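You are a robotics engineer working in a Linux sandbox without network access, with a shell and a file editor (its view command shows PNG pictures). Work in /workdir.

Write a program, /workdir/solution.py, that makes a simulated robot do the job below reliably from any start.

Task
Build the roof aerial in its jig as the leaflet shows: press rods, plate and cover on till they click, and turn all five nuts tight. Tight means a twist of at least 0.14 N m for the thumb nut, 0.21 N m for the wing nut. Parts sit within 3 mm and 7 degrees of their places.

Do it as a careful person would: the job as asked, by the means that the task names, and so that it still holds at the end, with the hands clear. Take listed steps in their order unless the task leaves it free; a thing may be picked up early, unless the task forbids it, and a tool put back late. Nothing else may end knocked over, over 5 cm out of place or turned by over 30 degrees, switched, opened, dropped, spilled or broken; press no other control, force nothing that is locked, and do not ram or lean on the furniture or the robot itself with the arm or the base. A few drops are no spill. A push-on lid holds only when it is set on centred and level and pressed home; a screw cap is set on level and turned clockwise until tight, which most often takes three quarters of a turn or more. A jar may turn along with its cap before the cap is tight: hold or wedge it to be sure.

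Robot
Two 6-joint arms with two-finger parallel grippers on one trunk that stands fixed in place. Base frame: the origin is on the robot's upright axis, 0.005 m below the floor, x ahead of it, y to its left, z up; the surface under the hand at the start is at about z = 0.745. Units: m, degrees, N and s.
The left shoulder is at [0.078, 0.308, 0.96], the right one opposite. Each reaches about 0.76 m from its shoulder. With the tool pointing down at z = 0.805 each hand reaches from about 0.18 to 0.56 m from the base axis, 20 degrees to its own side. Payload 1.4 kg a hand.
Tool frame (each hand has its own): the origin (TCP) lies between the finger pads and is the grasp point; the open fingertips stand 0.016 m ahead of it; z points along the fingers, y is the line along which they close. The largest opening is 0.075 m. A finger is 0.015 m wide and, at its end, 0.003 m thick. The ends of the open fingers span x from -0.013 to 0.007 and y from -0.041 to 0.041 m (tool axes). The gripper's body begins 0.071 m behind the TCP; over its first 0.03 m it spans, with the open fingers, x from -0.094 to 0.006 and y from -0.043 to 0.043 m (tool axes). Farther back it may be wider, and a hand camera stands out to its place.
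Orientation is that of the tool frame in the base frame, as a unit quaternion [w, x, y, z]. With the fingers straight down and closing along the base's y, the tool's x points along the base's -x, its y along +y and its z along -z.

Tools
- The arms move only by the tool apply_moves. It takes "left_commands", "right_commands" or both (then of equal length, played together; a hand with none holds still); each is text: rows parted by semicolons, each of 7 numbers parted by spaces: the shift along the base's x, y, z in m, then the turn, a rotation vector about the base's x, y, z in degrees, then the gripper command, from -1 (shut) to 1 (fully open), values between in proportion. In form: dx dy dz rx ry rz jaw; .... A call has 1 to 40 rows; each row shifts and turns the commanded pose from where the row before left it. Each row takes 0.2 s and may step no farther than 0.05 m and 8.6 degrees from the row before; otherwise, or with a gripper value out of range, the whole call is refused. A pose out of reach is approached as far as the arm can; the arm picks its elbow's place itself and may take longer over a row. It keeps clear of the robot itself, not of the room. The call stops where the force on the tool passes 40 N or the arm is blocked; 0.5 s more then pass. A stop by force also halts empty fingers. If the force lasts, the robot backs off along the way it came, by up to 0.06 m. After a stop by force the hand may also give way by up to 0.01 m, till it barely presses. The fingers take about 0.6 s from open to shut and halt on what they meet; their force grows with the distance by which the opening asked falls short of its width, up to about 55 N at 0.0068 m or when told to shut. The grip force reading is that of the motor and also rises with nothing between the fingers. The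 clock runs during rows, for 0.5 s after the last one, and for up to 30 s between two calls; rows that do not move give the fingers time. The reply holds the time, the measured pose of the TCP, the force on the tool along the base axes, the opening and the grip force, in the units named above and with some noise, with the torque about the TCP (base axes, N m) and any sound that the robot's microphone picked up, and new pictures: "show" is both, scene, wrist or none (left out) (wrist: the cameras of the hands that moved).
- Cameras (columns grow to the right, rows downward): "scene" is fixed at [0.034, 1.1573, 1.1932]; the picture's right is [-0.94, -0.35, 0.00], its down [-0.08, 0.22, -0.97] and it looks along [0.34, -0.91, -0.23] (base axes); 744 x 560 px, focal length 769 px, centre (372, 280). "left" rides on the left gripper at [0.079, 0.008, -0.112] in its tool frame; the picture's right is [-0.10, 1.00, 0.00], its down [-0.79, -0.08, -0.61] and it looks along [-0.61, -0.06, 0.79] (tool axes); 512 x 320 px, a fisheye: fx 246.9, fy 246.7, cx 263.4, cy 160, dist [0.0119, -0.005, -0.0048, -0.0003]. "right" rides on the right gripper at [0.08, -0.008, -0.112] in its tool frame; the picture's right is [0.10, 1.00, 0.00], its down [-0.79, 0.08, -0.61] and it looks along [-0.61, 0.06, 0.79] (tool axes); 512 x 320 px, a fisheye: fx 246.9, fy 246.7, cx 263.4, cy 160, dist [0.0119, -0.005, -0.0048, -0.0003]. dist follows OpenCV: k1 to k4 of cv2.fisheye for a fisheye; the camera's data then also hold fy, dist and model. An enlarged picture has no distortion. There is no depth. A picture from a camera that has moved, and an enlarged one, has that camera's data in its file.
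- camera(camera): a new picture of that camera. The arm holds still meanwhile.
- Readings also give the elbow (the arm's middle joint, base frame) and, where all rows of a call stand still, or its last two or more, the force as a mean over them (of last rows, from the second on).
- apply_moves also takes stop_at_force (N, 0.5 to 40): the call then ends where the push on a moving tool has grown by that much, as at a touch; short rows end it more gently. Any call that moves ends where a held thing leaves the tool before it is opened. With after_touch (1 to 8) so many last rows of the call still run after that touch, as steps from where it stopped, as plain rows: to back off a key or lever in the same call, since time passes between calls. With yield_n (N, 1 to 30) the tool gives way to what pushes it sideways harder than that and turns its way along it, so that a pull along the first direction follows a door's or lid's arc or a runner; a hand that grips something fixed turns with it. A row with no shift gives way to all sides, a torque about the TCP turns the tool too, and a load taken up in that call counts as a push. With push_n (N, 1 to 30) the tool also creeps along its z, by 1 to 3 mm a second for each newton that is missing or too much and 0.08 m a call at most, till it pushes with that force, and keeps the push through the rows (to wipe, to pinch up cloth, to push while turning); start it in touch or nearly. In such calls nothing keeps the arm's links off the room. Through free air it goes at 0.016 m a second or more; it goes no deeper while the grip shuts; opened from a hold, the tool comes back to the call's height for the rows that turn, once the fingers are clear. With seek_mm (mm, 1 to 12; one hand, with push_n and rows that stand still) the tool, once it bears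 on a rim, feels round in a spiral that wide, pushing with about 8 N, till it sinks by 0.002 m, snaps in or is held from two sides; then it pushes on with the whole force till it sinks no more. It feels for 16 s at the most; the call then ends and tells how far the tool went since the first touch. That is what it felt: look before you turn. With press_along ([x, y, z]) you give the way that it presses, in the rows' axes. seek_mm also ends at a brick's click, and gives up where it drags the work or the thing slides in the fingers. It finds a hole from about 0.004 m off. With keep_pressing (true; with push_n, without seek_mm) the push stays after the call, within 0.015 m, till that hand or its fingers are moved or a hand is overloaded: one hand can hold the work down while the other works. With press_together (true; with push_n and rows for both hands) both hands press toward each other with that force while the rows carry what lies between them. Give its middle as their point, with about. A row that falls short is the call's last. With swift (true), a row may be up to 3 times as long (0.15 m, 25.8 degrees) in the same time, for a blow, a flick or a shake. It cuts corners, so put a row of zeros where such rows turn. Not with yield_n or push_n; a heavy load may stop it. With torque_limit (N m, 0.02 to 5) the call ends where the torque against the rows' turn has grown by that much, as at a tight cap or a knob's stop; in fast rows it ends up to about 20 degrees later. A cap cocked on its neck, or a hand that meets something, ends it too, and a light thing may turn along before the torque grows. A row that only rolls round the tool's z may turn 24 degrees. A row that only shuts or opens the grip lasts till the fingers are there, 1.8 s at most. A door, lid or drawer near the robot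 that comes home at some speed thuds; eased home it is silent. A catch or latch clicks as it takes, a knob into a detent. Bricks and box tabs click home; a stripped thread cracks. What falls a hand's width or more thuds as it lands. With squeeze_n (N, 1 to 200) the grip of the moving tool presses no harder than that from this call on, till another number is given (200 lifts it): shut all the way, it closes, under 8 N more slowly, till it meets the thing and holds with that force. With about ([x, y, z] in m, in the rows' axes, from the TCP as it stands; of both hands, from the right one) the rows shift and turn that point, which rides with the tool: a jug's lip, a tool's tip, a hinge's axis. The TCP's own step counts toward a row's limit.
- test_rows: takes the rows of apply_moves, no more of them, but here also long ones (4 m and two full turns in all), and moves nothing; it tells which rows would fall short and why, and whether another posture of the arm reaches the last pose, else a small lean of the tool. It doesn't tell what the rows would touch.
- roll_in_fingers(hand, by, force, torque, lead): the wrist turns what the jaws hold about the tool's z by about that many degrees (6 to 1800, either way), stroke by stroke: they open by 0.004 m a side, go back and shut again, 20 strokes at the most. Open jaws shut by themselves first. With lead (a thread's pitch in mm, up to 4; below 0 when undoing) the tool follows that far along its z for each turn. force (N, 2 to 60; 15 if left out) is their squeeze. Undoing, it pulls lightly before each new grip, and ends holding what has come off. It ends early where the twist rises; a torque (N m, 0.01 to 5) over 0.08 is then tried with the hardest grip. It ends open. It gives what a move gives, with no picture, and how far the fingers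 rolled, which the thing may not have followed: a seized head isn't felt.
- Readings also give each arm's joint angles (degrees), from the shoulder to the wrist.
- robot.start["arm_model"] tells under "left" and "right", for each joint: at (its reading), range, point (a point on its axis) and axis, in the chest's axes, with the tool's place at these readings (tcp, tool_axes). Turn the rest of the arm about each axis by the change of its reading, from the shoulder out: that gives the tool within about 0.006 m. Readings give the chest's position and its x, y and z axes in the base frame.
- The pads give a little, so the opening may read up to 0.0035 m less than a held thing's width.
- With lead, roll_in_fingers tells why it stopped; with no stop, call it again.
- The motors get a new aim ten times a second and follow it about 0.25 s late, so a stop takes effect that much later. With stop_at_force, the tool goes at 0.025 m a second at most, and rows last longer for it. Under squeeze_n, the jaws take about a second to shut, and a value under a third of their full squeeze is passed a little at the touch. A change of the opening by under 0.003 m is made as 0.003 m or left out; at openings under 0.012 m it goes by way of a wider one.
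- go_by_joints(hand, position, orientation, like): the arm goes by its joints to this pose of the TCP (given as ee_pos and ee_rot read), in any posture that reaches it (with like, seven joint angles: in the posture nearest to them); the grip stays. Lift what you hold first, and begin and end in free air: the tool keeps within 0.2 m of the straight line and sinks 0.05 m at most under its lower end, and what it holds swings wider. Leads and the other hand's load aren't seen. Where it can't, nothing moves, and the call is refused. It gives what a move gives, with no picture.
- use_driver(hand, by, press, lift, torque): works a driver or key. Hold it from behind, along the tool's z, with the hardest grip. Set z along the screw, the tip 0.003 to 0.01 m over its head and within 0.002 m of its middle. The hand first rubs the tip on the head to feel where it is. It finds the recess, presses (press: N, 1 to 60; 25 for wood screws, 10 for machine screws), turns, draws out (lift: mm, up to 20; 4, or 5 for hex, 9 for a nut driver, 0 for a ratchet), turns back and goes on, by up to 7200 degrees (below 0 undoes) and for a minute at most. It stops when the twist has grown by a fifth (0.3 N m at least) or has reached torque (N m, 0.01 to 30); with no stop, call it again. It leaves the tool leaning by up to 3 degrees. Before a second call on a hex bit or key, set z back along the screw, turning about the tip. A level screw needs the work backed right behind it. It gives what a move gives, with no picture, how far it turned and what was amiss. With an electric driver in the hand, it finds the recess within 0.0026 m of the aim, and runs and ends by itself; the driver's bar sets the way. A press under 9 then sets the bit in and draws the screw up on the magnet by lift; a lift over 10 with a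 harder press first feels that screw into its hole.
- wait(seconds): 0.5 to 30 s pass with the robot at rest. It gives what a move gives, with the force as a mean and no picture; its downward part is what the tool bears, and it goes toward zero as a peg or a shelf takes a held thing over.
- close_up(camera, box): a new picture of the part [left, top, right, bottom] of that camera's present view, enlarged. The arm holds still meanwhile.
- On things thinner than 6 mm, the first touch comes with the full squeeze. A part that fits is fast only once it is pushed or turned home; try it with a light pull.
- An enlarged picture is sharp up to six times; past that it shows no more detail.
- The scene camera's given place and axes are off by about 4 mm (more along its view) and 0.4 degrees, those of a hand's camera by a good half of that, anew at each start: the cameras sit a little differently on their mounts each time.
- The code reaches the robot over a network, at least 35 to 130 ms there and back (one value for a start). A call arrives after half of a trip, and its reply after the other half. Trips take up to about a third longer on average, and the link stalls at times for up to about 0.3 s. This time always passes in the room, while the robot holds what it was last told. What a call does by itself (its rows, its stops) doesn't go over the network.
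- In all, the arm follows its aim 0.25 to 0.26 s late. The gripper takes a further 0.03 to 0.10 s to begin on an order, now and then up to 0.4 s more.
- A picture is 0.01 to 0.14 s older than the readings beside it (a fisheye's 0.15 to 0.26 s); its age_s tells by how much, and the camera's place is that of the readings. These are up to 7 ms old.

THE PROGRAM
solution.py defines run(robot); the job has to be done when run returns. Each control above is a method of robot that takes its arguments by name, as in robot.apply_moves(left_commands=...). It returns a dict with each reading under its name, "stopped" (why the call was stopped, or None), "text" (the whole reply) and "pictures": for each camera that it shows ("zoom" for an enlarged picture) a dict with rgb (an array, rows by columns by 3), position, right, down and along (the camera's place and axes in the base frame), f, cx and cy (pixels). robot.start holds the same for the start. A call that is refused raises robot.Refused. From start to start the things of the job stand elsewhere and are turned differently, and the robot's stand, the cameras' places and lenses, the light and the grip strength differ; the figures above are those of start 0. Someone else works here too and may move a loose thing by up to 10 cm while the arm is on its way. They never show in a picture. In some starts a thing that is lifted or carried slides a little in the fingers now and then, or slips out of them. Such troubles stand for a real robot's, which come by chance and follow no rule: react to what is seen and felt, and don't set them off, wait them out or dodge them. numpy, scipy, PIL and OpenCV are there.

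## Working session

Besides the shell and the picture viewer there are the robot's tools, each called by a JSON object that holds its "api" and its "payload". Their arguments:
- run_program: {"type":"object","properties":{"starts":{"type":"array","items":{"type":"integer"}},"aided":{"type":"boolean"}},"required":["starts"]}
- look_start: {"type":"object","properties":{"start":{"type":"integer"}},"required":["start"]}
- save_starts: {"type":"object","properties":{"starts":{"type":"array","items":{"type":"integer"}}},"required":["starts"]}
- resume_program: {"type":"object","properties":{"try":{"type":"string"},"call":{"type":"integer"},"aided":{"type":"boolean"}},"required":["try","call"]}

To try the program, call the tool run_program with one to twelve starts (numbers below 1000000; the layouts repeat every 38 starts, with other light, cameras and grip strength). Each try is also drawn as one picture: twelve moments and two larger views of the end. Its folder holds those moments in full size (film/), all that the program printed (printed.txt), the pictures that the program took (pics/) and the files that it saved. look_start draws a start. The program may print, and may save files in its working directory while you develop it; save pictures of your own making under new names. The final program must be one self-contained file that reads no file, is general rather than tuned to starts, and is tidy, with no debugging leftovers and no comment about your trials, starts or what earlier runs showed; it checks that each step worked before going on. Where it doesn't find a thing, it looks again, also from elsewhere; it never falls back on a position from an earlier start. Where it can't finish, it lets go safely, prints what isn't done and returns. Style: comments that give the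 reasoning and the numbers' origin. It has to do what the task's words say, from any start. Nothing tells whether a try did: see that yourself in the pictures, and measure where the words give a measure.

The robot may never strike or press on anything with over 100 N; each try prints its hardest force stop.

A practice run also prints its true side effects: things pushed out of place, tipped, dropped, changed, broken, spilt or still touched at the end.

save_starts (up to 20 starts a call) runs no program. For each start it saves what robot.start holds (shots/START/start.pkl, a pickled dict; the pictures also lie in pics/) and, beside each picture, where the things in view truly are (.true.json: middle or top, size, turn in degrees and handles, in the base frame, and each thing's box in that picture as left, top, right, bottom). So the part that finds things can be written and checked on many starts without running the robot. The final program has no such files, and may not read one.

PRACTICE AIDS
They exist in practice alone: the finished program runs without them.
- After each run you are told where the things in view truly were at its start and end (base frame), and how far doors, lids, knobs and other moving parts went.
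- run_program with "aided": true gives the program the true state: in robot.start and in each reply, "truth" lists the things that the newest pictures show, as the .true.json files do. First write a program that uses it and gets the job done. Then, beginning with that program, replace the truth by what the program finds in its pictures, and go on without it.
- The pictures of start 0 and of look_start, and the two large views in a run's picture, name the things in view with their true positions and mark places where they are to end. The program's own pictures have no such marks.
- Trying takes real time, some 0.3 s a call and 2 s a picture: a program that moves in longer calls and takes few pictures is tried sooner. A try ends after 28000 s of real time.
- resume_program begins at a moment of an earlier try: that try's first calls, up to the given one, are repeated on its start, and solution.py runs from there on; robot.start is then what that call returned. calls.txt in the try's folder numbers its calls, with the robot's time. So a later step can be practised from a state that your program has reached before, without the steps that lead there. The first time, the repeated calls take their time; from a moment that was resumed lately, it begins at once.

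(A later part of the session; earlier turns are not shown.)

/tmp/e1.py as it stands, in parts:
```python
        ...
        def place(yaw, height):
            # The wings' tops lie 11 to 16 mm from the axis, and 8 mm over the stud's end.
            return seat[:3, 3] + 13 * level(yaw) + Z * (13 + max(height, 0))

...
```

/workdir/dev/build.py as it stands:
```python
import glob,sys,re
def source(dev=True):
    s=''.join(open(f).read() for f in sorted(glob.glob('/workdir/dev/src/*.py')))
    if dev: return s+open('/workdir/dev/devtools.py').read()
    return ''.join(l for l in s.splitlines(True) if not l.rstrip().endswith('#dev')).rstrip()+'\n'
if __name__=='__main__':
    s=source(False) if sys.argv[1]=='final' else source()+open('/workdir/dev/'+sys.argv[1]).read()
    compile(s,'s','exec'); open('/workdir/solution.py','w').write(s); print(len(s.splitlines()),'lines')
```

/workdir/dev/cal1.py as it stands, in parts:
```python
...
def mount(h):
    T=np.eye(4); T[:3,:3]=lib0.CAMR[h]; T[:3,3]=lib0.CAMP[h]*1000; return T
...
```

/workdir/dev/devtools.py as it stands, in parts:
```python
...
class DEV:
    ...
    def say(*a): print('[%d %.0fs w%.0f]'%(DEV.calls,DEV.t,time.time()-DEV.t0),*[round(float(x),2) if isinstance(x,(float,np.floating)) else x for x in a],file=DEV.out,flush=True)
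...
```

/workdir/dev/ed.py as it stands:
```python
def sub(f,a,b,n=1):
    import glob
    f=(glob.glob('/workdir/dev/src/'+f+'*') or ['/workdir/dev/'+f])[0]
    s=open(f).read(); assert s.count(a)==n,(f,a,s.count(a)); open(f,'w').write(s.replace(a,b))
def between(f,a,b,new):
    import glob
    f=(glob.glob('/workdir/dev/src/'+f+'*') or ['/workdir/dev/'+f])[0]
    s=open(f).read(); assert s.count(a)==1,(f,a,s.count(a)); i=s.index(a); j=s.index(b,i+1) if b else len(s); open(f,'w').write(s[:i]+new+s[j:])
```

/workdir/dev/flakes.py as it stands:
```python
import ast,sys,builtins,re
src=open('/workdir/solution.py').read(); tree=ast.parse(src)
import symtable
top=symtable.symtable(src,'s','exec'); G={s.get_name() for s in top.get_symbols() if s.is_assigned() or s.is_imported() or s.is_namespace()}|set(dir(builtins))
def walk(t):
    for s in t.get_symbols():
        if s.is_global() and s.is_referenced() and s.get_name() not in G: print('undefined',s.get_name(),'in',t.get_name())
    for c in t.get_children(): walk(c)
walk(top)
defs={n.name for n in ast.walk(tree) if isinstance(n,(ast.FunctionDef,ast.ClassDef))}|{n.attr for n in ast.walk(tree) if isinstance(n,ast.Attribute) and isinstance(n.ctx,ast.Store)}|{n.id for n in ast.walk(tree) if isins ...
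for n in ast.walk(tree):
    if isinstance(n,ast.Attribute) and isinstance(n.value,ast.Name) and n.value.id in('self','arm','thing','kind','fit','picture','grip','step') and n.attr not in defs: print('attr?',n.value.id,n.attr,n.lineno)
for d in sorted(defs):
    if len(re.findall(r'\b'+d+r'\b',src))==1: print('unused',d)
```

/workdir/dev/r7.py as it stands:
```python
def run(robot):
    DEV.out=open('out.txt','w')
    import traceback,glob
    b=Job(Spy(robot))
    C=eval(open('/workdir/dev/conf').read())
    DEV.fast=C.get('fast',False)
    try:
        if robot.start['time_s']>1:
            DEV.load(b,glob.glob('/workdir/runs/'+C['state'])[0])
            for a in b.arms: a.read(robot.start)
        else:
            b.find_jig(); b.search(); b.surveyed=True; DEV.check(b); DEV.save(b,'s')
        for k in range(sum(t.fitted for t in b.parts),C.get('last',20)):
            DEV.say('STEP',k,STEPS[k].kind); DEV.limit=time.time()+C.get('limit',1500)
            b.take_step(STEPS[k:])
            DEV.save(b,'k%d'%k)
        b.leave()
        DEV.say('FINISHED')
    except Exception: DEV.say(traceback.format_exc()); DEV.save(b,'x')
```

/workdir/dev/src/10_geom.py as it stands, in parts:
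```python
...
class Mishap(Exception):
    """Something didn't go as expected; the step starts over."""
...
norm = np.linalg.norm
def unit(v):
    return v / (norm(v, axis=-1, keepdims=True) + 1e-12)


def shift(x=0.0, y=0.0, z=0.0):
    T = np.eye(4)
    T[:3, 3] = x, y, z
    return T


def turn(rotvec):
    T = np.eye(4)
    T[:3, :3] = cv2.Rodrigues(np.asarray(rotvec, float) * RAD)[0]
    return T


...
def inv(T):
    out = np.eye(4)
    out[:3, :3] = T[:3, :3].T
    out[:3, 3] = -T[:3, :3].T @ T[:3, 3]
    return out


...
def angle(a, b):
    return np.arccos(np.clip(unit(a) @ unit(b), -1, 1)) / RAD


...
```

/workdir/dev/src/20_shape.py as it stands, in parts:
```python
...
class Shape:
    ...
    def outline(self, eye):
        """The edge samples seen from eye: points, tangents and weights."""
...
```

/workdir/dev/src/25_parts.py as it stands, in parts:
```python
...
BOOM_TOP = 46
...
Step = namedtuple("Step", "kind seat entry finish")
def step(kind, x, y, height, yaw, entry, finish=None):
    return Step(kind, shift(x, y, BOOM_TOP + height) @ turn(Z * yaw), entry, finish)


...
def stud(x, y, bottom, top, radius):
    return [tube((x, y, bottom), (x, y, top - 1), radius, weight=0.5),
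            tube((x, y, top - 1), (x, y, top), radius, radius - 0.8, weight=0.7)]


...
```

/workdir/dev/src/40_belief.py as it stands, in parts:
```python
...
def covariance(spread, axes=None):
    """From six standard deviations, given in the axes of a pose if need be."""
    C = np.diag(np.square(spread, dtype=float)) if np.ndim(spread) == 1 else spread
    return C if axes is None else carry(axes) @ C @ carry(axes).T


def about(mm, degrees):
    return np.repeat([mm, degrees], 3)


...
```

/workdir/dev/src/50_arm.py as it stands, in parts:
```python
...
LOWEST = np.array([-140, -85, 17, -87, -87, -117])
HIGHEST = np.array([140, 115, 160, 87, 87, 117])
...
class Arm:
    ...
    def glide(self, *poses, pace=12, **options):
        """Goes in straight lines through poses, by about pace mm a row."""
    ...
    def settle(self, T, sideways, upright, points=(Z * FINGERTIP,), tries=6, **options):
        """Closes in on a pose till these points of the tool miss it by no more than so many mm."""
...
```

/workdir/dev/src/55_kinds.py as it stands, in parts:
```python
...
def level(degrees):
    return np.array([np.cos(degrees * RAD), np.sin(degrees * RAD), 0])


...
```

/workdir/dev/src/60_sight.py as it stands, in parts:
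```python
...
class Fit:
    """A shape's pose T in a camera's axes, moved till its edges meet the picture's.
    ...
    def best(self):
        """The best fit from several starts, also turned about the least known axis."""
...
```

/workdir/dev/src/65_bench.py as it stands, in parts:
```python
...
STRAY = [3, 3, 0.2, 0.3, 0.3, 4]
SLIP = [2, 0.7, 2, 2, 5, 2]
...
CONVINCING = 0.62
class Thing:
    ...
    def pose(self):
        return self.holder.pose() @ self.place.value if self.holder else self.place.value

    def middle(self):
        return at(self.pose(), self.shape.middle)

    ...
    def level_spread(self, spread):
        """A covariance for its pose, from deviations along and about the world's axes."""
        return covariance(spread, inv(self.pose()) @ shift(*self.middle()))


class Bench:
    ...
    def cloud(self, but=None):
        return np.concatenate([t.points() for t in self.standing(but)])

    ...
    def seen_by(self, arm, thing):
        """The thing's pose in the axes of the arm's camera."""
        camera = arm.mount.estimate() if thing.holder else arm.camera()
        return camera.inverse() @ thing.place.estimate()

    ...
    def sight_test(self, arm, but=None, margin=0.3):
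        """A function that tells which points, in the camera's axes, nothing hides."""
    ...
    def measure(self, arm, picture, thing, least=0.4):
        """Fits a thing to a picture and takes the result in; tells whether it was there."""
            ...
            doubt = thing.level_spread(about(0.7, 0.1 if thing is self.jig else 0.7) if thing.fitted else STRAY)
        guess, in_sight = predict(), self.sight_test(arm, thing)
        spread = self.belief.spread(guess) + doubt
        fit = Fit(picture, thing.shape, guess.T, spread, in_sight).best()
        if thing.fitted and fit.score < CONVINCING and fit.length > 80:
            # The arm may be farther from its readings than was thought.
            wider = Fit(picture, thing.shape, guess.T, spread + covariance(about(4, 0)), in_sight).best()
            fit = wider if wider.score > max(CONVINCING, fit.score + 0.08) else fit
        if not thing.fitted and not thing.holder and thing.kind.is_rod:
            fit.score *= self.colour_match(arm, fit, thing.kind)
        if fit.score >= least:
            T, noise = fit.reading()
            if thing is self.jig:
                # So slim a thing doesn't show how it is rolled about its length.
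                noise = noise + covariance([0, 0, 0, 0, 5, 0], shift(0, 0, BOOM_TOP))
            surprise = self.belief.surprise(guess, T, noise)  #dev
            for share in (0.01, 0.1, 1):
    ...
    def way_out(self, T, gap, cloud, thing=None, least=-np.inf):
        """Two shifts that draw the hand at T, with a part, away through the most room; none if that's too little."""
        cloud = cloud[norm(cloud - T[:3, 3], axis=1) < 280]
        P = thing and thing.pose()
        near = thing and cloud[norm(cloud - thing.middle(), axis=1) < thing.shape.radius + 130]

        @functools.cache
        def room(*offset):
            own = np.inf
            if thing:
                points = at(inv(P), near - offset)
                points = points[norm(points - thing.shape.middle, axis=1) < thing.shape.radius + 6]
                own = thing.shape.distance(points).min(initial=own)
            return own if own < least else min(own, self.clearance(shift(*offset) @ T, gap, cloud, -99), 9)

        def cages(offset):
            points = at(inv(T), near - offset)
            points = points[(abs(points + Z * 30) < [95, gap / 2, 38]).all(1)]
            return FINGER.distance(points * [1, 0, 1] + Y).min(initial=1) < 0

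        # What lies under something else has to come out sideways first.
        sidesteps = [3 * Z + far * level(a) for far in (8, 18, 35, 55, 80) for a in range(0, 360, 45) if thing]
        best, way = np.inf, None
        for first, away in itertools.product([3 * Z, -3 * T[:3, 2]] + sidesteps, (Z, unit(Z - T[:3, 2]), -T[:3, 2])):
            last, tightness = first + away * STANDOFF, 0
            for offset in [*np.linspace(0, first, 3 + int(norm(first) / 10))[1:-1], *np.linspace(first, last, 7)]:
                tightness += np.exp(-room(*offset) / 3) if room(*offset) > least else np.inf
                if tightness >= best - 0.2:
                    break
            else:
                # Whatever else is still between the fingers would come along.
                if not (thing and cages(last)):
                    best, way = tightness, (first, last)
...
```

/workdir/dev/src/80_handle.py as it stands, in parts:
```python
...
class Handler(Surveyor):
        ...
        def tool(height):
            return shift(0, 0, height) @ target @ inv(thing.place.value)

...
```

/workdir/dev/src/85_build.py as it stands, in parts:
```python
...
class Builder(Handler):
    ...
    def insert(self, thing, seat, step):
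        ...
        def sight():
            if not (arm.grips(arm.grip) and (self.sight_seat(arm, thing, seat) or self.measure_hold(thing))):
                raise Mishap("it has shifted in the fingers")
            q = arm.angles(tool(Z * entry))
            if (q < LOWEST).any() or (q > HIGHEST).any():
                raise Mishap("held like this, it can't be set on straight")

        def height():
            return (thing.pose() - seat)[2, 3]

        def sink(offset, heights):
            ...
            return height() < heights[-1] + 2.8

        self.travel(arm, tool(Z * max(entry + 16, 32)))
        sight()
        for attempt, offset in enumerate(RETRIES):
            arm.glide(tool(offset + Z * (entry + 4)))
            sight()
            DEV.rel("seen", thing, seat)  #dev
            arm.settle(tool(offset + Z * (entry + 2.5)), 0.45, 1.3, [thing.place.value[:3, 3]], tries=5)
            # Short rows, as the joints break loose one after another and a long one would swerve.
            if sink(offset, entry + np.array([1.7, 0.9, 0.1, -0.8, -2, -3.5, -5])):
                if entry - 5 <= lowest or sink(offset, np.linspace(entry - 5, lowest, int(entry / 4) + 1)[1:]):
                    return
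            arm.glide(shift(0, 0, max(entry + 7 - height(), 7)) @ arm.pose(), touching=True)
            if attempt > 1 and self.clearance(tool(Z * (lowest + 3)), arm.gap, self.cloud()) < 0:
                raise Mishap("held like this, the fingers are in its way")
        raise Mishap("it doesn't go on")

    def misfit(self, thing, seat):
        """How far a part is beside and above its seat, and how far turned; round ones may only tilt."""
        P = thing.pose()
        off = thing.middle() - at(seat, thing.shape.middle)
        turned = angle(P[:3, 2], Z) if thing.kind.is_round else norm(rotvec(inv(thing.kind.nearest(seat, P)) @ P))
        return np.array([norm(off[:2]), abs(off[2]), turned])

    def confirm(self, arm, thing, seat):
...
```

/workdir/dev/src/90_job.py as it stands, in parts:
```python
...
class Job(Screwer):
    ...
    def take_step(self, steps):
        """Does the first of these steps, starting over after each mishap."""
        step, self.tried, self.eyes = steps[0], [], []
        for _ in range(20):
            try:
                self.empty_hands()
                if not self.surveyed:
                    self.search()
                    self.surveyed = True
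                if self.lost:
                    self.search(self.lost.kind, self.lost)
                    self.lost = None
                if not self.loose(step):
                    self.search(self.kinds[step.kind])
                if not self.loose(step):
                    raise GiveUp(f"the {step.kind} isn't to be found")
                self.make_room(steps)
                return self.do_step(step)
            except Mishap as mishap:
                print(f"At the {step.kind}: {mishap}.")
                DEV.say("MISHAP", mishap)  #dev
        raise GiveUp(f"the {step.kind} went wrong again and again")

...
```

```bash
cd /workdir/dev && grep -n "measure(" src/*.py | cut -c1-170; cat ed.py; sed -n 1,400p src/75_survey.py
```

```text
src/65_bench.py:138:    def measure(self, arm, picture, thing, least=0.4):
src/65_bench.py:174:        return self.measure(arm, picture, thing)
src/75_survey.py:82:        return self.measure(arm, picture, self.jig)
src/75_survey.py:264:        if self.measure(arm, picture, thing, CONVINCING):
src/75_survey.py:268:        if self.measure(arm, picture, thing, score - 0.02):
src/85_build.py:17:        self.unseen = 0 if any([self.measure(arm, picture, t) for t in landmarks]) else self.unseen + 1
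src/85_build.py:20:        return self.measure(arm, picture, thing)
def sub(f,a,b,n=1):
    import glob
    f=(glob.glob('/workdir/dev/src/'+f+'*') or ['/workdir/dev/'+f])[0]
    s=open(f).read(); assert s.count(a)==n,(f,a,s.count(a)); open(f,'w').write(s.replace(a,b))
def between(f,a,b,new):
    import glob
    f=(glob.glob('/workdir/dev/src/'+f+'*') or ['/workdir/dev/'+f])[0]
    s=open(f).read(); assert s.count(a)==1,(f,a,s.count(a)); i=s.index(a); j=s.index(b,i+1) if b else len(s); open(f,'w').write(s[:i]+new+s[j:])
# ----------------------------------------------------------------------------
# Finding the jig and the parts
# ----------------------------------------------------------------------------

# Places to look at, in two rounds: all over the mat, as high as the aerial,
# and down into the strip that the boom hides from the robot.
STRIP = [(22, y, 8) for y in (-40, 60, -170, 190)]
LOOKOUTS = [[(x * s - 15, y, 62) for y, s in ((130, 1), (390, -1), (-110, 1), (-370, -1)) for x in (-115, 0, 115)] + STRIP,
            [(x, y, 62) for y in (450, 260, 60, -60, -240, -420) for x in (-165, -65, 35, 155)] + STRIP]

# How a part is taken to lie: as at the start, a little off that, or any way at all.
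FLAT, ASKEW, TUMBLED = range(3)


def best_of(fits, count):
    return sorted(fits, key=lambda fit: -fit.score)[:count]


def evidence(fit):
    """By how many mm of edge a fit does better than chance."""
    return (fit.score - 0.55) * fit.length


class Surveyor(Bench):
    def wide_view(self, arm):
        """A whole picture. It also gives the mat's colour, against which all others are judged."""
        picture = arm.snap()
        chroma = picture.chroma[::3, ::3].reshape(-1, 2)
        for _ in range(4):
            near = chroma[norm(chroma - arm.mat, axis=1) < 0.2]
            if len(near) > 200:
                arm.mat = np.median(near, 0)
        return picture

    def find_fingers(self, arm):
        """Measures how the camera sits on the hand, from the open fingers against the mat."""
        def predict():
            return arm.mount.estimate().inverse()

        for s in SIDES:
            shape = Shape([Solid((piece.points + Y * WIDEST / 2) * [1, s, 1]) for piece in FINGER.solids[:2]])
            picture = self.close_up(arm, [at(arm.pose(), [0, s * WIDEST / 2, 0])])
            fit = Fit(picture, shape, predict().T, self.belief.spread(predict()),
                      lambda points: points[:, 2] > 0).best()
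            DEV.show(fit, "fingers")  #dev
            if fit.score > 0.4:
                T, noise = fit.reading()
                self.belief.update(predict, T, noise + covariance(about(0.1, 2), shift(0, s * WIDEST / 2, 10)))
            DEV.say("fingers", arm.side, fit.score, as_six(inv(arm.given_mount) @ arm.mount.value))  #dev

    def rough_jig(self, arm, picture):
        """The jig's pose that best explains which pixels show mat, and the share that it explains."""
        pixels = np.mgrid[0:picture.size[0]:5, 0:picture.size[1]:5].reshape(2, -1).T
        rays = picture.rays(pixels)
        free = picture.shows(rays) & ~arm.hides(rays * 400, 5)
        rays, (u, v) = rays[free], pixels[free].T
        teal = norm(picture.chroma[v, u] - arm.mat, axis=1) < OFF_MAT
        guess = self.seen_by(arm, self.jig)
        root = np.linalg.cholesky(self.belief.spread(guess))

        def agreement(draw):
            camera = inv(guess.T @ nudge(root @ draw))
            ways = rays @ camera[:3, :3].T
            low, high = (camera[:3, 3] + ways * (z - camera[2, 3]) / ways[:, 2:].clip(None, -0.01)
                         for z in (0, BOOM_TOP - 5))
            leaflet = (low[:, 0] > 196) & (abs(low[:, 1] - 12) < 216)
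            boom = (abs(high[:, 0]) < 11) & (abs(high[:, 1] - 5) < 298)
            return np.mean(teal == (over_mat(low) & ~leaflet & ~boom))

        # Draws poses at random, then again and again round the best tenth of them.
        random = np.random.default_rng(0)
        draws = random.normal(size=(3000, 6))
        for _ in range(20):
            best = np.array(sorted(draws, key=lambda d: 0.0005 * d @ d - agreement(d))[:50])
            draws = random.multivariate_normal(best.mean(0), 1.4 * np.cov(best.T), 500)
        return guess.T @ nudge(root @ best.mean(0)), agreement(best[0]) * (teal.mean() > 0.2)

    def sight_jig(self, arm, near, reach=150):
        """Measures the stretch of the jig nearest to a point."""
        y = np.clip(near[1], reach - 300, 300 - reach)
        picture = self.close_up(arm, [(0, y - reach, BOOM_TOP), (0, y + reach, BOOM_TOP)])
        return self.measure(arm, picture, self.jig)

    def find_jig(self):
        for arm in self.arms:
            arm.swing(arm.aside)
        for arm in self.arms:
            # Postures with the hand high over the table's middle, then its sides.
            for heading in (-30, -5, -50):
                arm.swing(np.array([heading * arm.sign, 14, 78, 84, 0, -heading * arm.sign]))
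                picture = self.wide_view(arm)
                T, share = self.rough_jig(arm, picture)
                fit = Fit(picture, self.jig.shape, T, covariance([7, 11, 8, 2, 3, 1]),
                          self.sight_test(arm, self.jig)).best()
                DEV.show(fit, "roughjig")  #dev
                DEV.say("rough jig", arm.side, share, fit.score, as_six(inv(T) @ fit.T))  #dev
                if share > 0.8 and fit.score > 0.45:
                    self.belief.update(lambda: self.seen_by(arm, self.jig), fit.T,
                                       covariance([2, 2, 3, 1, 6, 0.5], shift(0, 0, BOOM_TOP)))
                    if self.sight_jig(arm, Y * 150 * arm.sign):
                        break
            else:
                raise GiveUp("the jig isn't to be seen")
            self.find_fingers(arm)
            arm.swing(arm.aside)

    def aim_camera(self, point, distance, arms=None, but=None):
        """Takes the handier arm's camera to where it has a point in sight; returns that arm, if any."""
        options = []
        for arm in arms or self.arms:
            ahead = bearing(point - arm.stand()[:3, 3])
            for yaw, lean, side in itertools.product((0, ahead / 2, ahead, -50, 50, -90, 90), range(-10, 41, 5), (0, -15, 15)):
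                # The middle of what the fingers leave in view lies 17 degrees off the tool's axis.
                T = (shift(*point) @ turn(Z * yaw) @ turn(X * side) @ turn(Y * (180 - lean))
                     @ shift(*-arm.given_mount[:3, 3] - at(turn(Y * -17), Z * distance)))
                cost = self.reach_cost(arm, T) + (abs(lean + 5) + abs(side) + abs(yaw) / 3) / 100
                cost += sum(np.exp(-(norm(at(T, arm.given_mount[:3, 3]) - eye) / 55) ** 4) for eye in self.eyes[-3:])
                options.append((cost - 0.3 * (point[1] * arm.sign > 0), arm, T))
        cloud, least, best = self.cloud(), np.inf, None
        for cost, arm, T in sorted(options, key=lambda option: option[0]):
            if cost < least:
                cost += 5 * self.screened(arm, T, point, but)
            if cost < least and self.elbow_room(arm, T, cloud) > 15 and self.clearance(T, WIDEST, cloud) > 25:
                least, best, pose = cost, arm, T
        if not best:
            return self.aim_camera(point, distance + 40, arms, but) if distance < 300 else None
        DEV.say("aim", best.side, point, least, best.rough_angles(pose), self.screened(best, pose, point, but))  #dev
        best.opening = WIDEST
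        self.eyes += [at(pose, best.given_mount[:3, 3])] * self.surveyed
        self.travel(best, pose)
        return best

    def blobs(self, arm, picture, near, spacing=np.inf):
        """Points on whatever stands out from the mat and is no known thing, each with its blob's radius."""
        pitch = 2.5
        ground = np.mgrid[-195:260:pitch, -480:540:pitch, 8:9][..., 0].transpose(1, 2, 0)
        seen = at(inv(arm.pose() @ arm.mount.value), ground)
        clear = picture.shows(seen) & (norm((ground - near)[..., :2], axis=2) < 270)
        clear[clear] = self.sight_test(arm, margin=4)(seen[clear]) & (BACKDROP.distance(ground[clear]) > 14)
        tint = sample(picture.chroma, picture.pixels(seen)) - arm.mat

        def thick(mask, cells):
            return cv2.morphologyEx(np.uint8(mask), cv2.MORPH_OPEN, np.ones((cells, cells), np.uint8)) > 0

        def pieces(mask):
            count, labels, stats, _ = cv2.connectedComponentsWithStats(np.uint8(mask & clear))
            for k in sorted(range(1, count), key=lambda k: -stats[k, 4]):
                if stats[k, 4] * pitch ** 2 > 45:
                    (x, y), radius = cv2.minEnclosingCircle(np.float32(ground[labels == k][:, :2]))
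                    yield np.array([x, y, 8]), radius, labels == k

        # A rod's clip also shows by its colour where the rod has rolled off the mat.
        for colour in (RED, YELLOW, BLUE):
            for middle, _, _ in pieces(thick(has_colour(tint, colour), 3)):
                yield middle, 0
        other = (ground[..., 0] > -MAT[0]) & (abs(ground[..., 1]) < MAT[1]) & (norm(tint, axis=2) > OFF_MAT)
        DEV.masks(sample(picture.rgb, picture.pixels(seen)), [(0, has_colour(tint, c)) for c in (RED, YELLOW, BLUE)] + [(0, other)], clear)  #dev
        for middle, radius, mask in pieces(other):
            for core, _, _ in pieces(thick(mask, 7)):
                yield core, radius
            yield middle, radius
            if radius > 1.5 * spacing:
                yield from zip(thinned(ground[mask], spacing / 2), itertools.repeat(radius))

    def stuff_test(self, arm, picture, but, step=4):
        """A function that tells how well a fit covers what is neither mat nor a known thing: 1 at best."""
        camera = arm.pose() @ arm.mount.value
        pixels = (np.indices(picture.size // step).T + 0.5) * step
        rays = picture.rays(pixels).reshape(-1, 3)
        seen = rays * camera[2, 3] / -(rays @ camera[2, :3]).clip(None, -0.05)[:, None]
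        ground = at(camera, seen)
        leaflet = BACKDROP.distance(ground) < 4
        clear = self.sight_test(arm, but, 1.5)(seen) & ~leaflet & (ground[:, 0] > -MAT[0]) & (abs(ground[:, 1]) < MAT[1])
        # Bare metal mirrors the mat, so mat inside the shape counts only half against it.
        stuff = np.where(norm(sample(picture.chroma, pixels) - arm.mat, axis=2) > OFF_MAT * 0.7, 1, -0.5)
        # Where no mat is behind it there's no telling; but the leaflet's print would fit anything.
        clear, hidden = clear.reshape(stuff.shape), 0.5 * ~leaflet.reshape(stuff.shape)

        def covers(fit):
            inside = fit.silhouette(step)
            beside = cv2.dilate(inside, np.ones((9, 9))) - cv2.dilate(inside, np.ones((3, 3)))
            return (np.where(clear, stuff, hidden) * inside - clear * stuff.clip(0) * beside).sum() / (inside.sum() + 20)

        return covers

    def guesses(self, kind, eye, point, scatter, lying, others):
        """Poses of a kind of part on the line of sight to a point, each with its covariance."""
        sight = point - eye
        # Thin parts lie on blocks at the start. doubt is of the height and the two tilts.
        heights, *doubt = ([3], 8, 12, 12) if lying else ([6], 5, 1.5, 1.5) if kind.propped else ([0], 0.3, 1, 1)
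        postures = kind.postures
        if lying == TUMBLED:
            # It may also have fallen onto other things.
            beneath = others[norm(np.cross(others - point, unit(sight)), axis=1) < kind.shape.radius + scatter]
            postures, heights = kind.tumbled(), np.arange(3, min(beneath[:, 2].max(initial=0) + 10, 70), 22)
        if lying and kind.is_rod:
            # Off the mat's edge a rod lies lower, and rolled by any angle.
            postures = postures + [shift(0, 0, -2) @ turn(Y * roll) @ shift(*-kind.shape.middle)
                                   for roll in range(50, 160, 20)]
        step = np.clip(6 / kind.shape.radius / RAD, 6 if lying == TUMBLED else 4, 15)
        for rest, height in itertools.product(postures, heights):
            centre = at(rest, kind.shape.middle)
            if height < 10 or centre[2] + height < 75 + kind.shape.middle[2]:
                place = eye + sight * (min(centre[2], 20) + height - eye[2]) / sight[2]
                spread = covariance([scatter, scatter, *doubt, step], inv(rest) @ shift(*centre))
                for yaw in np.arange(0, 360 / kind.order if abs(rest[2, 2]) > 0.99 else 360, step):
                    yield shift(*place[:2], height) @ turn(Z * yaw) @ shift(*-centre[:2]) @ rest, spread

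    def recognise(self, arm, picture, kind, middle, scatter, but=None, lying=FLAT):
        """The best fit, if any, of a kind of part near the line of sight to a point, however it is turned."""
        camera, in_sight = arm.pose() @ arm.mount.value, self.sight_test(arm, but)
        blind, others = self.belief.spread(arm.camera().inverse()), np.r_[self.cloud(but), self.rests]
        # Among so many postures, some fit any straight edges; the outline has to fit as well.
        covers = self.stuff_test(arm, picture, but) if lying == TUMBLED and not kind.is_rod else lambda fit: 1

        def start(P, spread):
            fit = Fit(picture, kind.shape, inv(camera) @ P, spread + covariance(blind, inv(P)), in_sight)
            fit.kind, fit.place, fit.doubt = kind, P, spread
            return fit.shifted(rough=True)

        def finish(fit):
            P = camera @ fit.refine().T
            fit.raw = fit.score, covers(fit)  #dev
            fit.score *= min(1, fit.share / 0.6) * self.colour_match(arm, fit, kind) * min(1, 0.7 + 0.4 * covers(fit))
            # A neighbour that looks alike isn't taken for it.
            fit.score *= all(norm(at(P, kind.shape.middle) - other.middle()) > 12 for other in self.standing(but))
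            if lying == TUMBLED:
                # It has to rest on something; a single picture tells its distance to a few mm.
                points = at(P, kind.shape.cloud)
                lowest = points[points[:, 0] > -MAT[0] - 20, 2].min(initial=99)
                fit.score *= 1 if abs(min(kind.shape.distance(at(inv(P), others)).min(), lowest - 3)) < 9 else 0.85
            return fit

        starts = [fit for guess in self.guesses(kind, camera[:3, 3], middle, scatter, lying, others) for fit in start(*guess)]
        starts = sorted(best_of(starts, 3000), key=lambda fit: -fit.score * (0.5 + covers(fit)))
        fits = [finish(fit) for fit in starts[:[3 * len(kind.postures) + 1, 10 + 18 * kind.is_rod, 80][lying]]]
        # The postures tried are far apart, so the best are shaken a few times to find a better one near by.
        random = np.random.default_rng(0)
        for _ in range(4 * (lying == TUMBLED)):
            fits += [finish(other) for fit in best_of(fits, 8)
                     for jolt in random.multivariate_normal(np.zeros(6), fit.doubt / 2, 5)
                     for other in start(camera @ fit.T @ nudge(jolt), fit.doubt)]
        return best_of(fits, 1)

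    def make_out(self, arm, picture, kind, middle, scatter, but=None, enough=1):
        """As recognise, in any posture. The freer a fit is to tilt, the more edges it finds by chance."""
        fits = []
        for lying, chance in ((FLAT, 0), (ASKEW, 0.03), (TUMBLED, 0.06)):
            if all(fit.score < enough for fit in fits):
                for fit in self.recognise(arm, picture, kind, middle, scatter, but, lying):
                    fit.score -= chance
                    DEV.blob(middle, lying, None, [fit], fit)  #dev
                    fits += [fit] * int(lying != TUMBLED or fit.score > CONVINCING)
        return best_of(fits, 1)

    def adopt(self, arm, thing, fit):
        thing.known, thing.holder = True, None
        thing.place.reset(fit.place, fit.doubt)
        self.belief.update(lambda: self.seen_by(arm, thing), *fit.reading())

    def spot_again(self, arm, thing):
        """Measures a loose part, without trusting how it was turned; tells whether it is still there."""
        picture = self.close_up(arm, at(thing.pose(), thing.shape.corners))
        if self.measure(arm, picture, thing, CONVINCING):
            return True
        fits = self.make_out(arm, picture, thing.kind, thing.middle(), 10, thing, CONVINCING + 0.06)
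        score = max([fit.score for fit in fits] + [CONVINCING - 0.07])
        if self.measure(arm, picture, thing, score - 0.02):
            return True
        if fits and fits[0].score == score:
            self.adopt(arm, thing, fits[0])
            return True
        return False

    def view_afresh(self, thing):
        """Takes a camera to a new view of a part; returns its arm."""
        arm = self.aim_camera(thing.middle(), 190 + thing.shape.radius / 2, but=thing)
        if not arm:
            raise Mishap("no camera gets near it")
        self.sight_jig(arm, thing.middle())
        return arm

    def missing(self):
        return {t.kind: t for t in self.parts if not t.known}

    def make_sure(self, thing):
        """Looks at a find from elsewhere: chance fits don't stand up to that, nor does one kind pass for another."""
        arm = self.view_afresh(thing)
        picture = self.close_up(arm, [thing.middle()], thing.shape.radius + 25)
        fits = [fit for kind in self.kinds.values() if kind.is_round and thing.kind.is_round
                for fit in self.recognise(arm, picture, kind, thing.middle(), 10, thing)]
        rival = next((f for f in best_of(fits, 1) if f.kind is not thing.kind and f.score > CONVINCING + 0.06), None)
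        thing.known = not rival and self.spot_again(arm, thing)
        DEV.say("made sure", thing.kind.name, thing.known, [(f.kind.name, round(float(f.score), 2)) for f in fits])  #dev
        if rival and rival.kind in self.missing():
            self.adopt(arm, self.missing()[rival.kind], rival)

    def inspect(self, arm, wide, near, lying, skipped):
        """Tries the missing parts on each blob round a point; returns the doubtful finds."""
        tried, doubtful = [], []
        while wanted := set(self.missing()) - {skipped}:
            for middle, radius in self.blobs(arm, wide, near):
                if norm((middle - near)[:2]) > 190 or any(
                        norm(middle - before) < 8 and (size or not radius) for before, size in tried):
                    continue
                tried.append((middle, radius))
                kinds = [k for k in self.kinds.values() if (k.shape.radius < 2.2 * radius + 12 if radius else k.is_rod)]
                if not wanted & set(kinds):
                    continue
                picture = self.close_up(arm, [middle], min(max(k.shape.radius for k in kinds), 1.3 * radius or 80) + 12)
                # Of the shapes that fit, the one that explains the most edge is taken. Kinds that
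                # aren't missing join in, so that one of them isn't mistaken for another.
                fits = []
                for kind in sorted(kinds, key=lambda k: k not in wanted):
                    if kind in wanted or any(f.score > CONVINCING for f in fits):
                        fits += self.recognise(arm, picture, kind, middle, 4 + kind.shape.radius / 8,
                                               lying=ASKEW if middle[1] > MAT[1] else lying)
                fit = max(fits, key=evidence, default=None)
                DEV.blob(middle, radius, None, fits, fit)  #dev
                if fit and fit.score > CONVINCING and fit.kind in wanted:
                    thing = self.missing()[fit.kind]
                    self.adopt(arm, thing, fit)
                    # In full view, even a nut gives 25 to 40.
                    doubtful += [thing] * int(evidence(fit) < 27)
                    # What was found may be the blob's neighbour.
                    tried.pop()
                    break
            else:
                break
        return doubtful

    def hunt(self, arm, wide, near, thing):
        """Tries a lost part in every posture: on all that is unexplained round a point, and on what it fell onto."""
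        radius, fell, last = thing.shape.radius, thing.pose(), thing.middle()
        spacing, tried, fits = 12 + radius / 2, [], []
        points = [middle for middle, size in self.blobs(arm, wide, near, spacing)
                  if norm((middle - near)[:2]) < 190 and (size > radius / 4 or thing.kind.colour and not size)]
        tops = self.cloud()
        tops = tops[(tops[:, 2] > 20) & (norm((tops - last)[:, :2], axis=1) < 50)]
        for group in (points, thinned(tops, spacing) if norm((near - last)[:2]) < 130 else []):
            for point in sorted(group, key=lambda p: norm((p - last)[:2]) // 80):
                if all(norm(point - before) > spacing for before in tried) and all(f.score < 0.7 for f in fits):
                    tried.append(point)
                    picture = self.close_up(arm, [point], radius + spacing)
                    fits += self.make_out(arm, picture, thing.kind, point, spacing / 2)
        for fit in best_of(fits, 1):
            if fit.score > CONVINCING:
                self.adopt(arm, thing, fit)
                self.make_sure(thing)
                if not thing.known:
                    thing.place.value = fell

    def search(self, kind=None, lost=None):
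        """Looks for all missing parts or one of a kind; for one that was lost, first where it last was."""
        def count():
            return sum(t.known for t in self.parts if t.kind is kind)

        before = count()
        rounds = [np.array(points, float) for points in LOOKOUTS]
        if lost:
            near = np.r_[lost.middle()[:2], 8]
            rounds = [[near]] * 2 + [sorted(points, key=lambda p: norm(p - near)) for points in rounds]
        for k, points in enumerate(rounds):
            for point in points:
                arm = self.missing() and count() == before and self.aim_camera(point, 220 if k % 2 else 260)
                if not arm:
                    continue
                self.sight_jig(arm, point)
                wide, knocked = self.wide_view(arm), []
                if lost and k == 0:
                    # It may have knocked its neighbours. Those that aren't found elsewhere count as covered up.
                    knocked = [t for t in self.standing() if not t.fitted and t.kind is not kind
                               and norm(t.middle() - near) < t.shape.radius + 80 and not self.spot_again(arm, t)]
                for thing in knocked:
                    thing.known = False
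                doubtful = self.inspect(arm, wide, point, ASKEW if k % 2 or knocked else FLAT, lost and kind)
                for thing in knocked:
                    thing.known = True
                if lost:
                    self.hunt(arm, wide, point, lost)
                for thing in doubtful:
                    self.make_sure(thing)
```

```bash
cd /workdir/dev && cat > e.py <<'E'
from ed import *
between('65','    def measure(self, arm, picture, thing, least=0.4):','        if not thing.fitted and not thing.holder and thing.kind.is_rod:','''    def measure(self, arm, picture, thing, least=None):
        """Fits a thing to a picture and takes the result in; tells whether it was there."""
        def predict():
            return self.seen_by(arm, thing)

        # The more hangs on a fit, the more of its edges it has to find.
        least = least or (0.55 if thing is self.jig else 0.5 if thing.fitted or thing.holder else 0.4)
        if thing.holder:
            doubt = covariance(SLIP, inv(thing.place.value) @ shift(0, 0, 10))
        else:
            doubt = thing.level_spread(about(0.7, 0.1 if thing is self.jig else 0.7) if thing.fitted else STRAY)
        guess, in_sight = predict(), self.sight_test(arm, thing)
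        spread = self.belief.spread(guess) + doubt
        fit = Fit(picture, thing.shape, guess.T, spread, in_sight).best()
        if fit.score < CONVINCING and (thing.holder or thing.fitted and fit.length > 80):
            # The part may have swivelled in the fingers, or the arm be farther from its readings than was thought.
            more = 8 * doubt if thing.holder else covariance(about(4, 0))
            wider = Fit(picture, thing.shape, guess.T, spread + more, in_sight).best()
            if wider.score > max(CONVINCING, fit.score + 0.08):
                fit, doubt = wider, more if thing.holder else doubt
''')
between('65','        cloud = cloud[norm(cloud - T[:3, 3], axis=1) < 280]\n        P = thing and','        near = thing and','''        cloud = cloud[norm(cloud - T[:3, 3], axis=1) < 280]
        firsts, aways = [3 * Z, -3 * T[:3, 2]], [Z, unit(Z - T[:3, 2]), -T[:3, 2]]
        if thing and thing.middle()[2] > BOOM_TOP - 6 and abs(thing.middle()[0]) < 30:
            # What is up on the boom may be on a stud.
            firsts, aways, thing = firsts[:1], aways[:1], None
        elif thing:
            # What lies under something else has to come out sideways first.
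            firsts += [3 * Z + far * level(a) for far in (8, 18, 35, 55, 80) for a in range(0, 360, 45)]
        P = thing and thing.pose()
''')
between('65','        # What lies under something else has to come out sideways first.\n        sidesteps','            last, tightness','''        best, way = np.inf, None
        for first, away in itertools.product(firsts, aways):
''')
sub('25','''    return Step(kind, shift(x, y, BOOM_TOP + height) @ turn(Z * yaw), entry, finish)''','''    # Parts that are on measure 0.35 mm nearer than the middle of the jig's outline.
    return Step(kind, shift(x - 0.35, y, BOOM_TOP + height) @ turn(Z * yaw), entry, finish)''')
sub('85','''            if (q < LOWEST).any() or (q > HIGHEST).any():
''','''            if (q < LOWEST).any() or (q > HIGHEST).any() or angle((thing.place.value @ arm.grip.T)[:3, 2], Z) > 15:
''')
between('85','            arm.settle(tool(offset + Z * (entry + 2.5))','            if attempt > 1 and','''            arm.settle(tool(offset + Z * (entry + 2.5)), 0.45, 1.3, [thing.place.value[:3, 3]], tries=5)
            if norm((thing.pose() - seat)[:2, 3]) > 6:
                raise Mishap("something keeps it from its seat")
            # Short rows, as the joints break loose one after another and a long one would swerve.
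            if sink(offset, entry + np.array([1.7, 0.9, 0.1, -0.8, -2, -3.5, -5])):
                if entry - 5 <= lowest or sink(offset, np.linspace(entry - 5, lowest, int(entry / 4) + 1)[1:]):
                    return
                # Stopped again this far down, it is held up by the fingertips, and will drop the rest.
                if attempt and height() < min(entry - 8, 7):
                    return
            elif thing.kind.is_round and height() > entry + 2:
                # A picture tells a small part's distance least well; the height at which it caught tells more.
                ray = thing.place.value[:3, 3] - arm.mount.value[:3, 3]
                farther = min(height() - entry - 1, 3) / -(arm.pose()[2, :3] @ ray)
                thing.place.value = shift(*ray * np.clip(farther, 0, 0.035)) @ thing.place.value
            arm.glide(shift(0, 0, max(entry + 7 - height(), 7)) @ arm.pose(), touching=True)
''')
E
python e.py && cat src/67_path.py && grep -n "class Mishap" -B3 -A8 src/*.py | cut -d- -f3- | head -30
```

```text
WIDE_BERTH = 22  # mm of room for a swing at full speed, in which the soft arm cuts corners
SWEEP = np.array([8, 8, 5, 4, 3, 2])  # about how many mm a degree of each joint moves the hand


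class Pathfinder:
    """Finds joint angles by way of which an arm gets to others without touching anything."""

    def __init__(self, bench, arm, end):
        self.bench, self.arm, self.start, self.end = bench, arm, arm.goal, end
        self.cloud = bench.cloud()[::2]

    def room(self, q, margin):
        """How far the arm, its hand and what that holds keep from everything."""
        arm, T = self.arm, self.arm.pose(q)
        gaps = [arm.gap] if arm.held else sorted([arm.gap, arm.opening])[:1 + (margin == WIDE_BERTH)]
        room = min(*(self.bench.clearance(T, gap, self.cloud) for gap in gaps),
                   2 * self.bench.elbow_room(arm, T, self.cloud, q) + 12)
        if arm.held:
            P, shape = T @ arm.held.place.value, arm.held.shape
            near = self.cloud[norm(self.cloud - at(P, shape.middle), axis=1) < shape.radius + margin]
            room = min(at(P, shape.corners)[:, 2].min(), shape.distance(at(inv(P), near)).min(initial=room))
        return room

    def leg_test(self, margin):
        """A function that tells whether a leg keeps a margin; near the way's ends, less will do."""
        def palm(q):
            return at(self.arm.pose(q), PALM.corners[::4])

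        ends = [(palm(q), min(self.room(q, margin), 2) - 3) for q in (self.start, self.end)]

        def need(q):
            here = palm(q)
            return min(margin, *(least + norm(here - end, axis=1).mean() * margin / 65 for end, least in ends))

        def is_clear(a, b):
            steps = np.linspace(b, a, int(abs(b - a) @ SWEEP / (margin + 5)) + 2, endpoint=False)
            return all(self.room(q, margin) >= need(q) for k in (0, 2, 1, 3) for q in steps[k::4])

        return is_clear

    def angles(self, T):
        return self.arm.angles(T).clip(LOWEST + [3, 3, 17, 3, 3, 3], HIGHEST - 3)

    def raised(self, q, height):
        T = self.arm.pose(q)
        inward = (self.arm.stand() - T)[:3, 3] * [1, 1, 0]
        lift = Z + unit(inward) * np.clip((norm(inward) - 330) / 500, -0.3, 0.5)
        return self.angles(shift(*lift * (height - T[2, 3])) @ T) if height > T[2, 3] + 5 else q

    def overhead(self, is_clear):
        """Yields the straight way and those up, over and down, as far as they are clear."""
        start, end = self.start, self.end
        ways = [[end]]
        for height in (100, 130, 160, 200, 250, 300):
            a, b = self.raised(start, height), self.raised(end, height)
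            ways += [[self.raised((start + end) / 2, height), end], [a, b, end],
                     [a, self.raised((a + b) / 2, height + 20), b, end]]
        for way in ways:
            way = [q for q, last in zip(way, [start, *way]) if q is not last]
            if all(map(is_clear, [start, *way], way)):
                yield way

    def winding(self, is_clear):
        """Yields the ways that come of growing trees of random legs from both ends till they meet."""
        random = np.random.default_rng(0)
        trees = [[self.start]], [[self.end]]
        for k in range(1500):
            own, other = trees[k % 2], trees[1 - k % 2]
            branch = own[random.integers(len(own), size=2).max()]
            T = self.arm.pose(branch[-1] + (HOME - branch[-1]) * random.uniform(0, 0.15, 6))
            q = self.angles(shift(*random.normal(Z * 20, 25)) @ T @ turn(random.normal(0, 8, 3)))
            if is_clear(branch[-1], q):
                own.append(branch + [q])
                meeting = min(other[-8:], key=lambda stops: abs(stops[-1] - q) @ SWEEP * random.uniform(1, 2))
                if is_clear(q, meeting[-1]):
                    stops = (own[-1] + meeting[::-1])[::-1 if k % 2 else 1]
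                    kept = [0]
                    while kept[-1] < len(stops) - 1:
                        kept.append(next((n for n in range(len(stops) - 1, kept[-1] + 1, -1)
                                          if is_clear(stops[kept[-1]], stops[n])), kept[-1] + 1))
                    yield [stops[n] for n in kept[1:]]

    def way(self):
        """The stops on a clear way, and the margin that it keeps."""
        # At full speed the fingers open as the arm sets off; between two rods they would lift the aerial out.
        roomy = all(self.bench.clearance(self.arm.pose(), gap, self.cloud) > 6
                    for gap in np.arange(self.arm.gap + 3, self.arm.opening, 6))
        for margin, ways in [(WIDE_BERTH, self.overhead)] * roomy + [
                (10, self.overhead), (10, self.winding), (4, self.overhead), (3, self.winding)]:
            for way in ways(self.leg_test(margin)):
                return way, margin
        raise Mishap("the arm has no clear way")

from scipy.spatial.transform import Rotation


src/10_geom.py:13:class Mishap(Exception):
    """Something didn't go as expected; the step starts over."""


class GiveUp(Exception):
    """A step can't be done."""


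# ----------------------------------------------------------------------------
```

```bash
cd /workdir/dev && cat > e.py <<'E'
from ed import *
sub('90','''            except Mishap as mishap:
''','''            # A picture with next to nothing in it can leave the sums without an answer.
            except (Mishap, ValueError) as mishap:
''')
sub('90','''                DEV.say("MISHAP", mishap)  #dev''','''                DEV.say("MISHAP", mishap, "" if isinstance(mishap, Mishap) else __import__("traceback").format_exc())  #dev''')
E
python e.py; echo "dict(limit=2000)" > conf; python build.py final && python flakes.py; python build.py r7.py
```

```text
2808 lines
attr? grip _replace 993
attr? picture get 400
attr? picture get 403
unused __array_ufunc__
unused __matmul__
unused __rmatmul__
unused run
2954 lines
```

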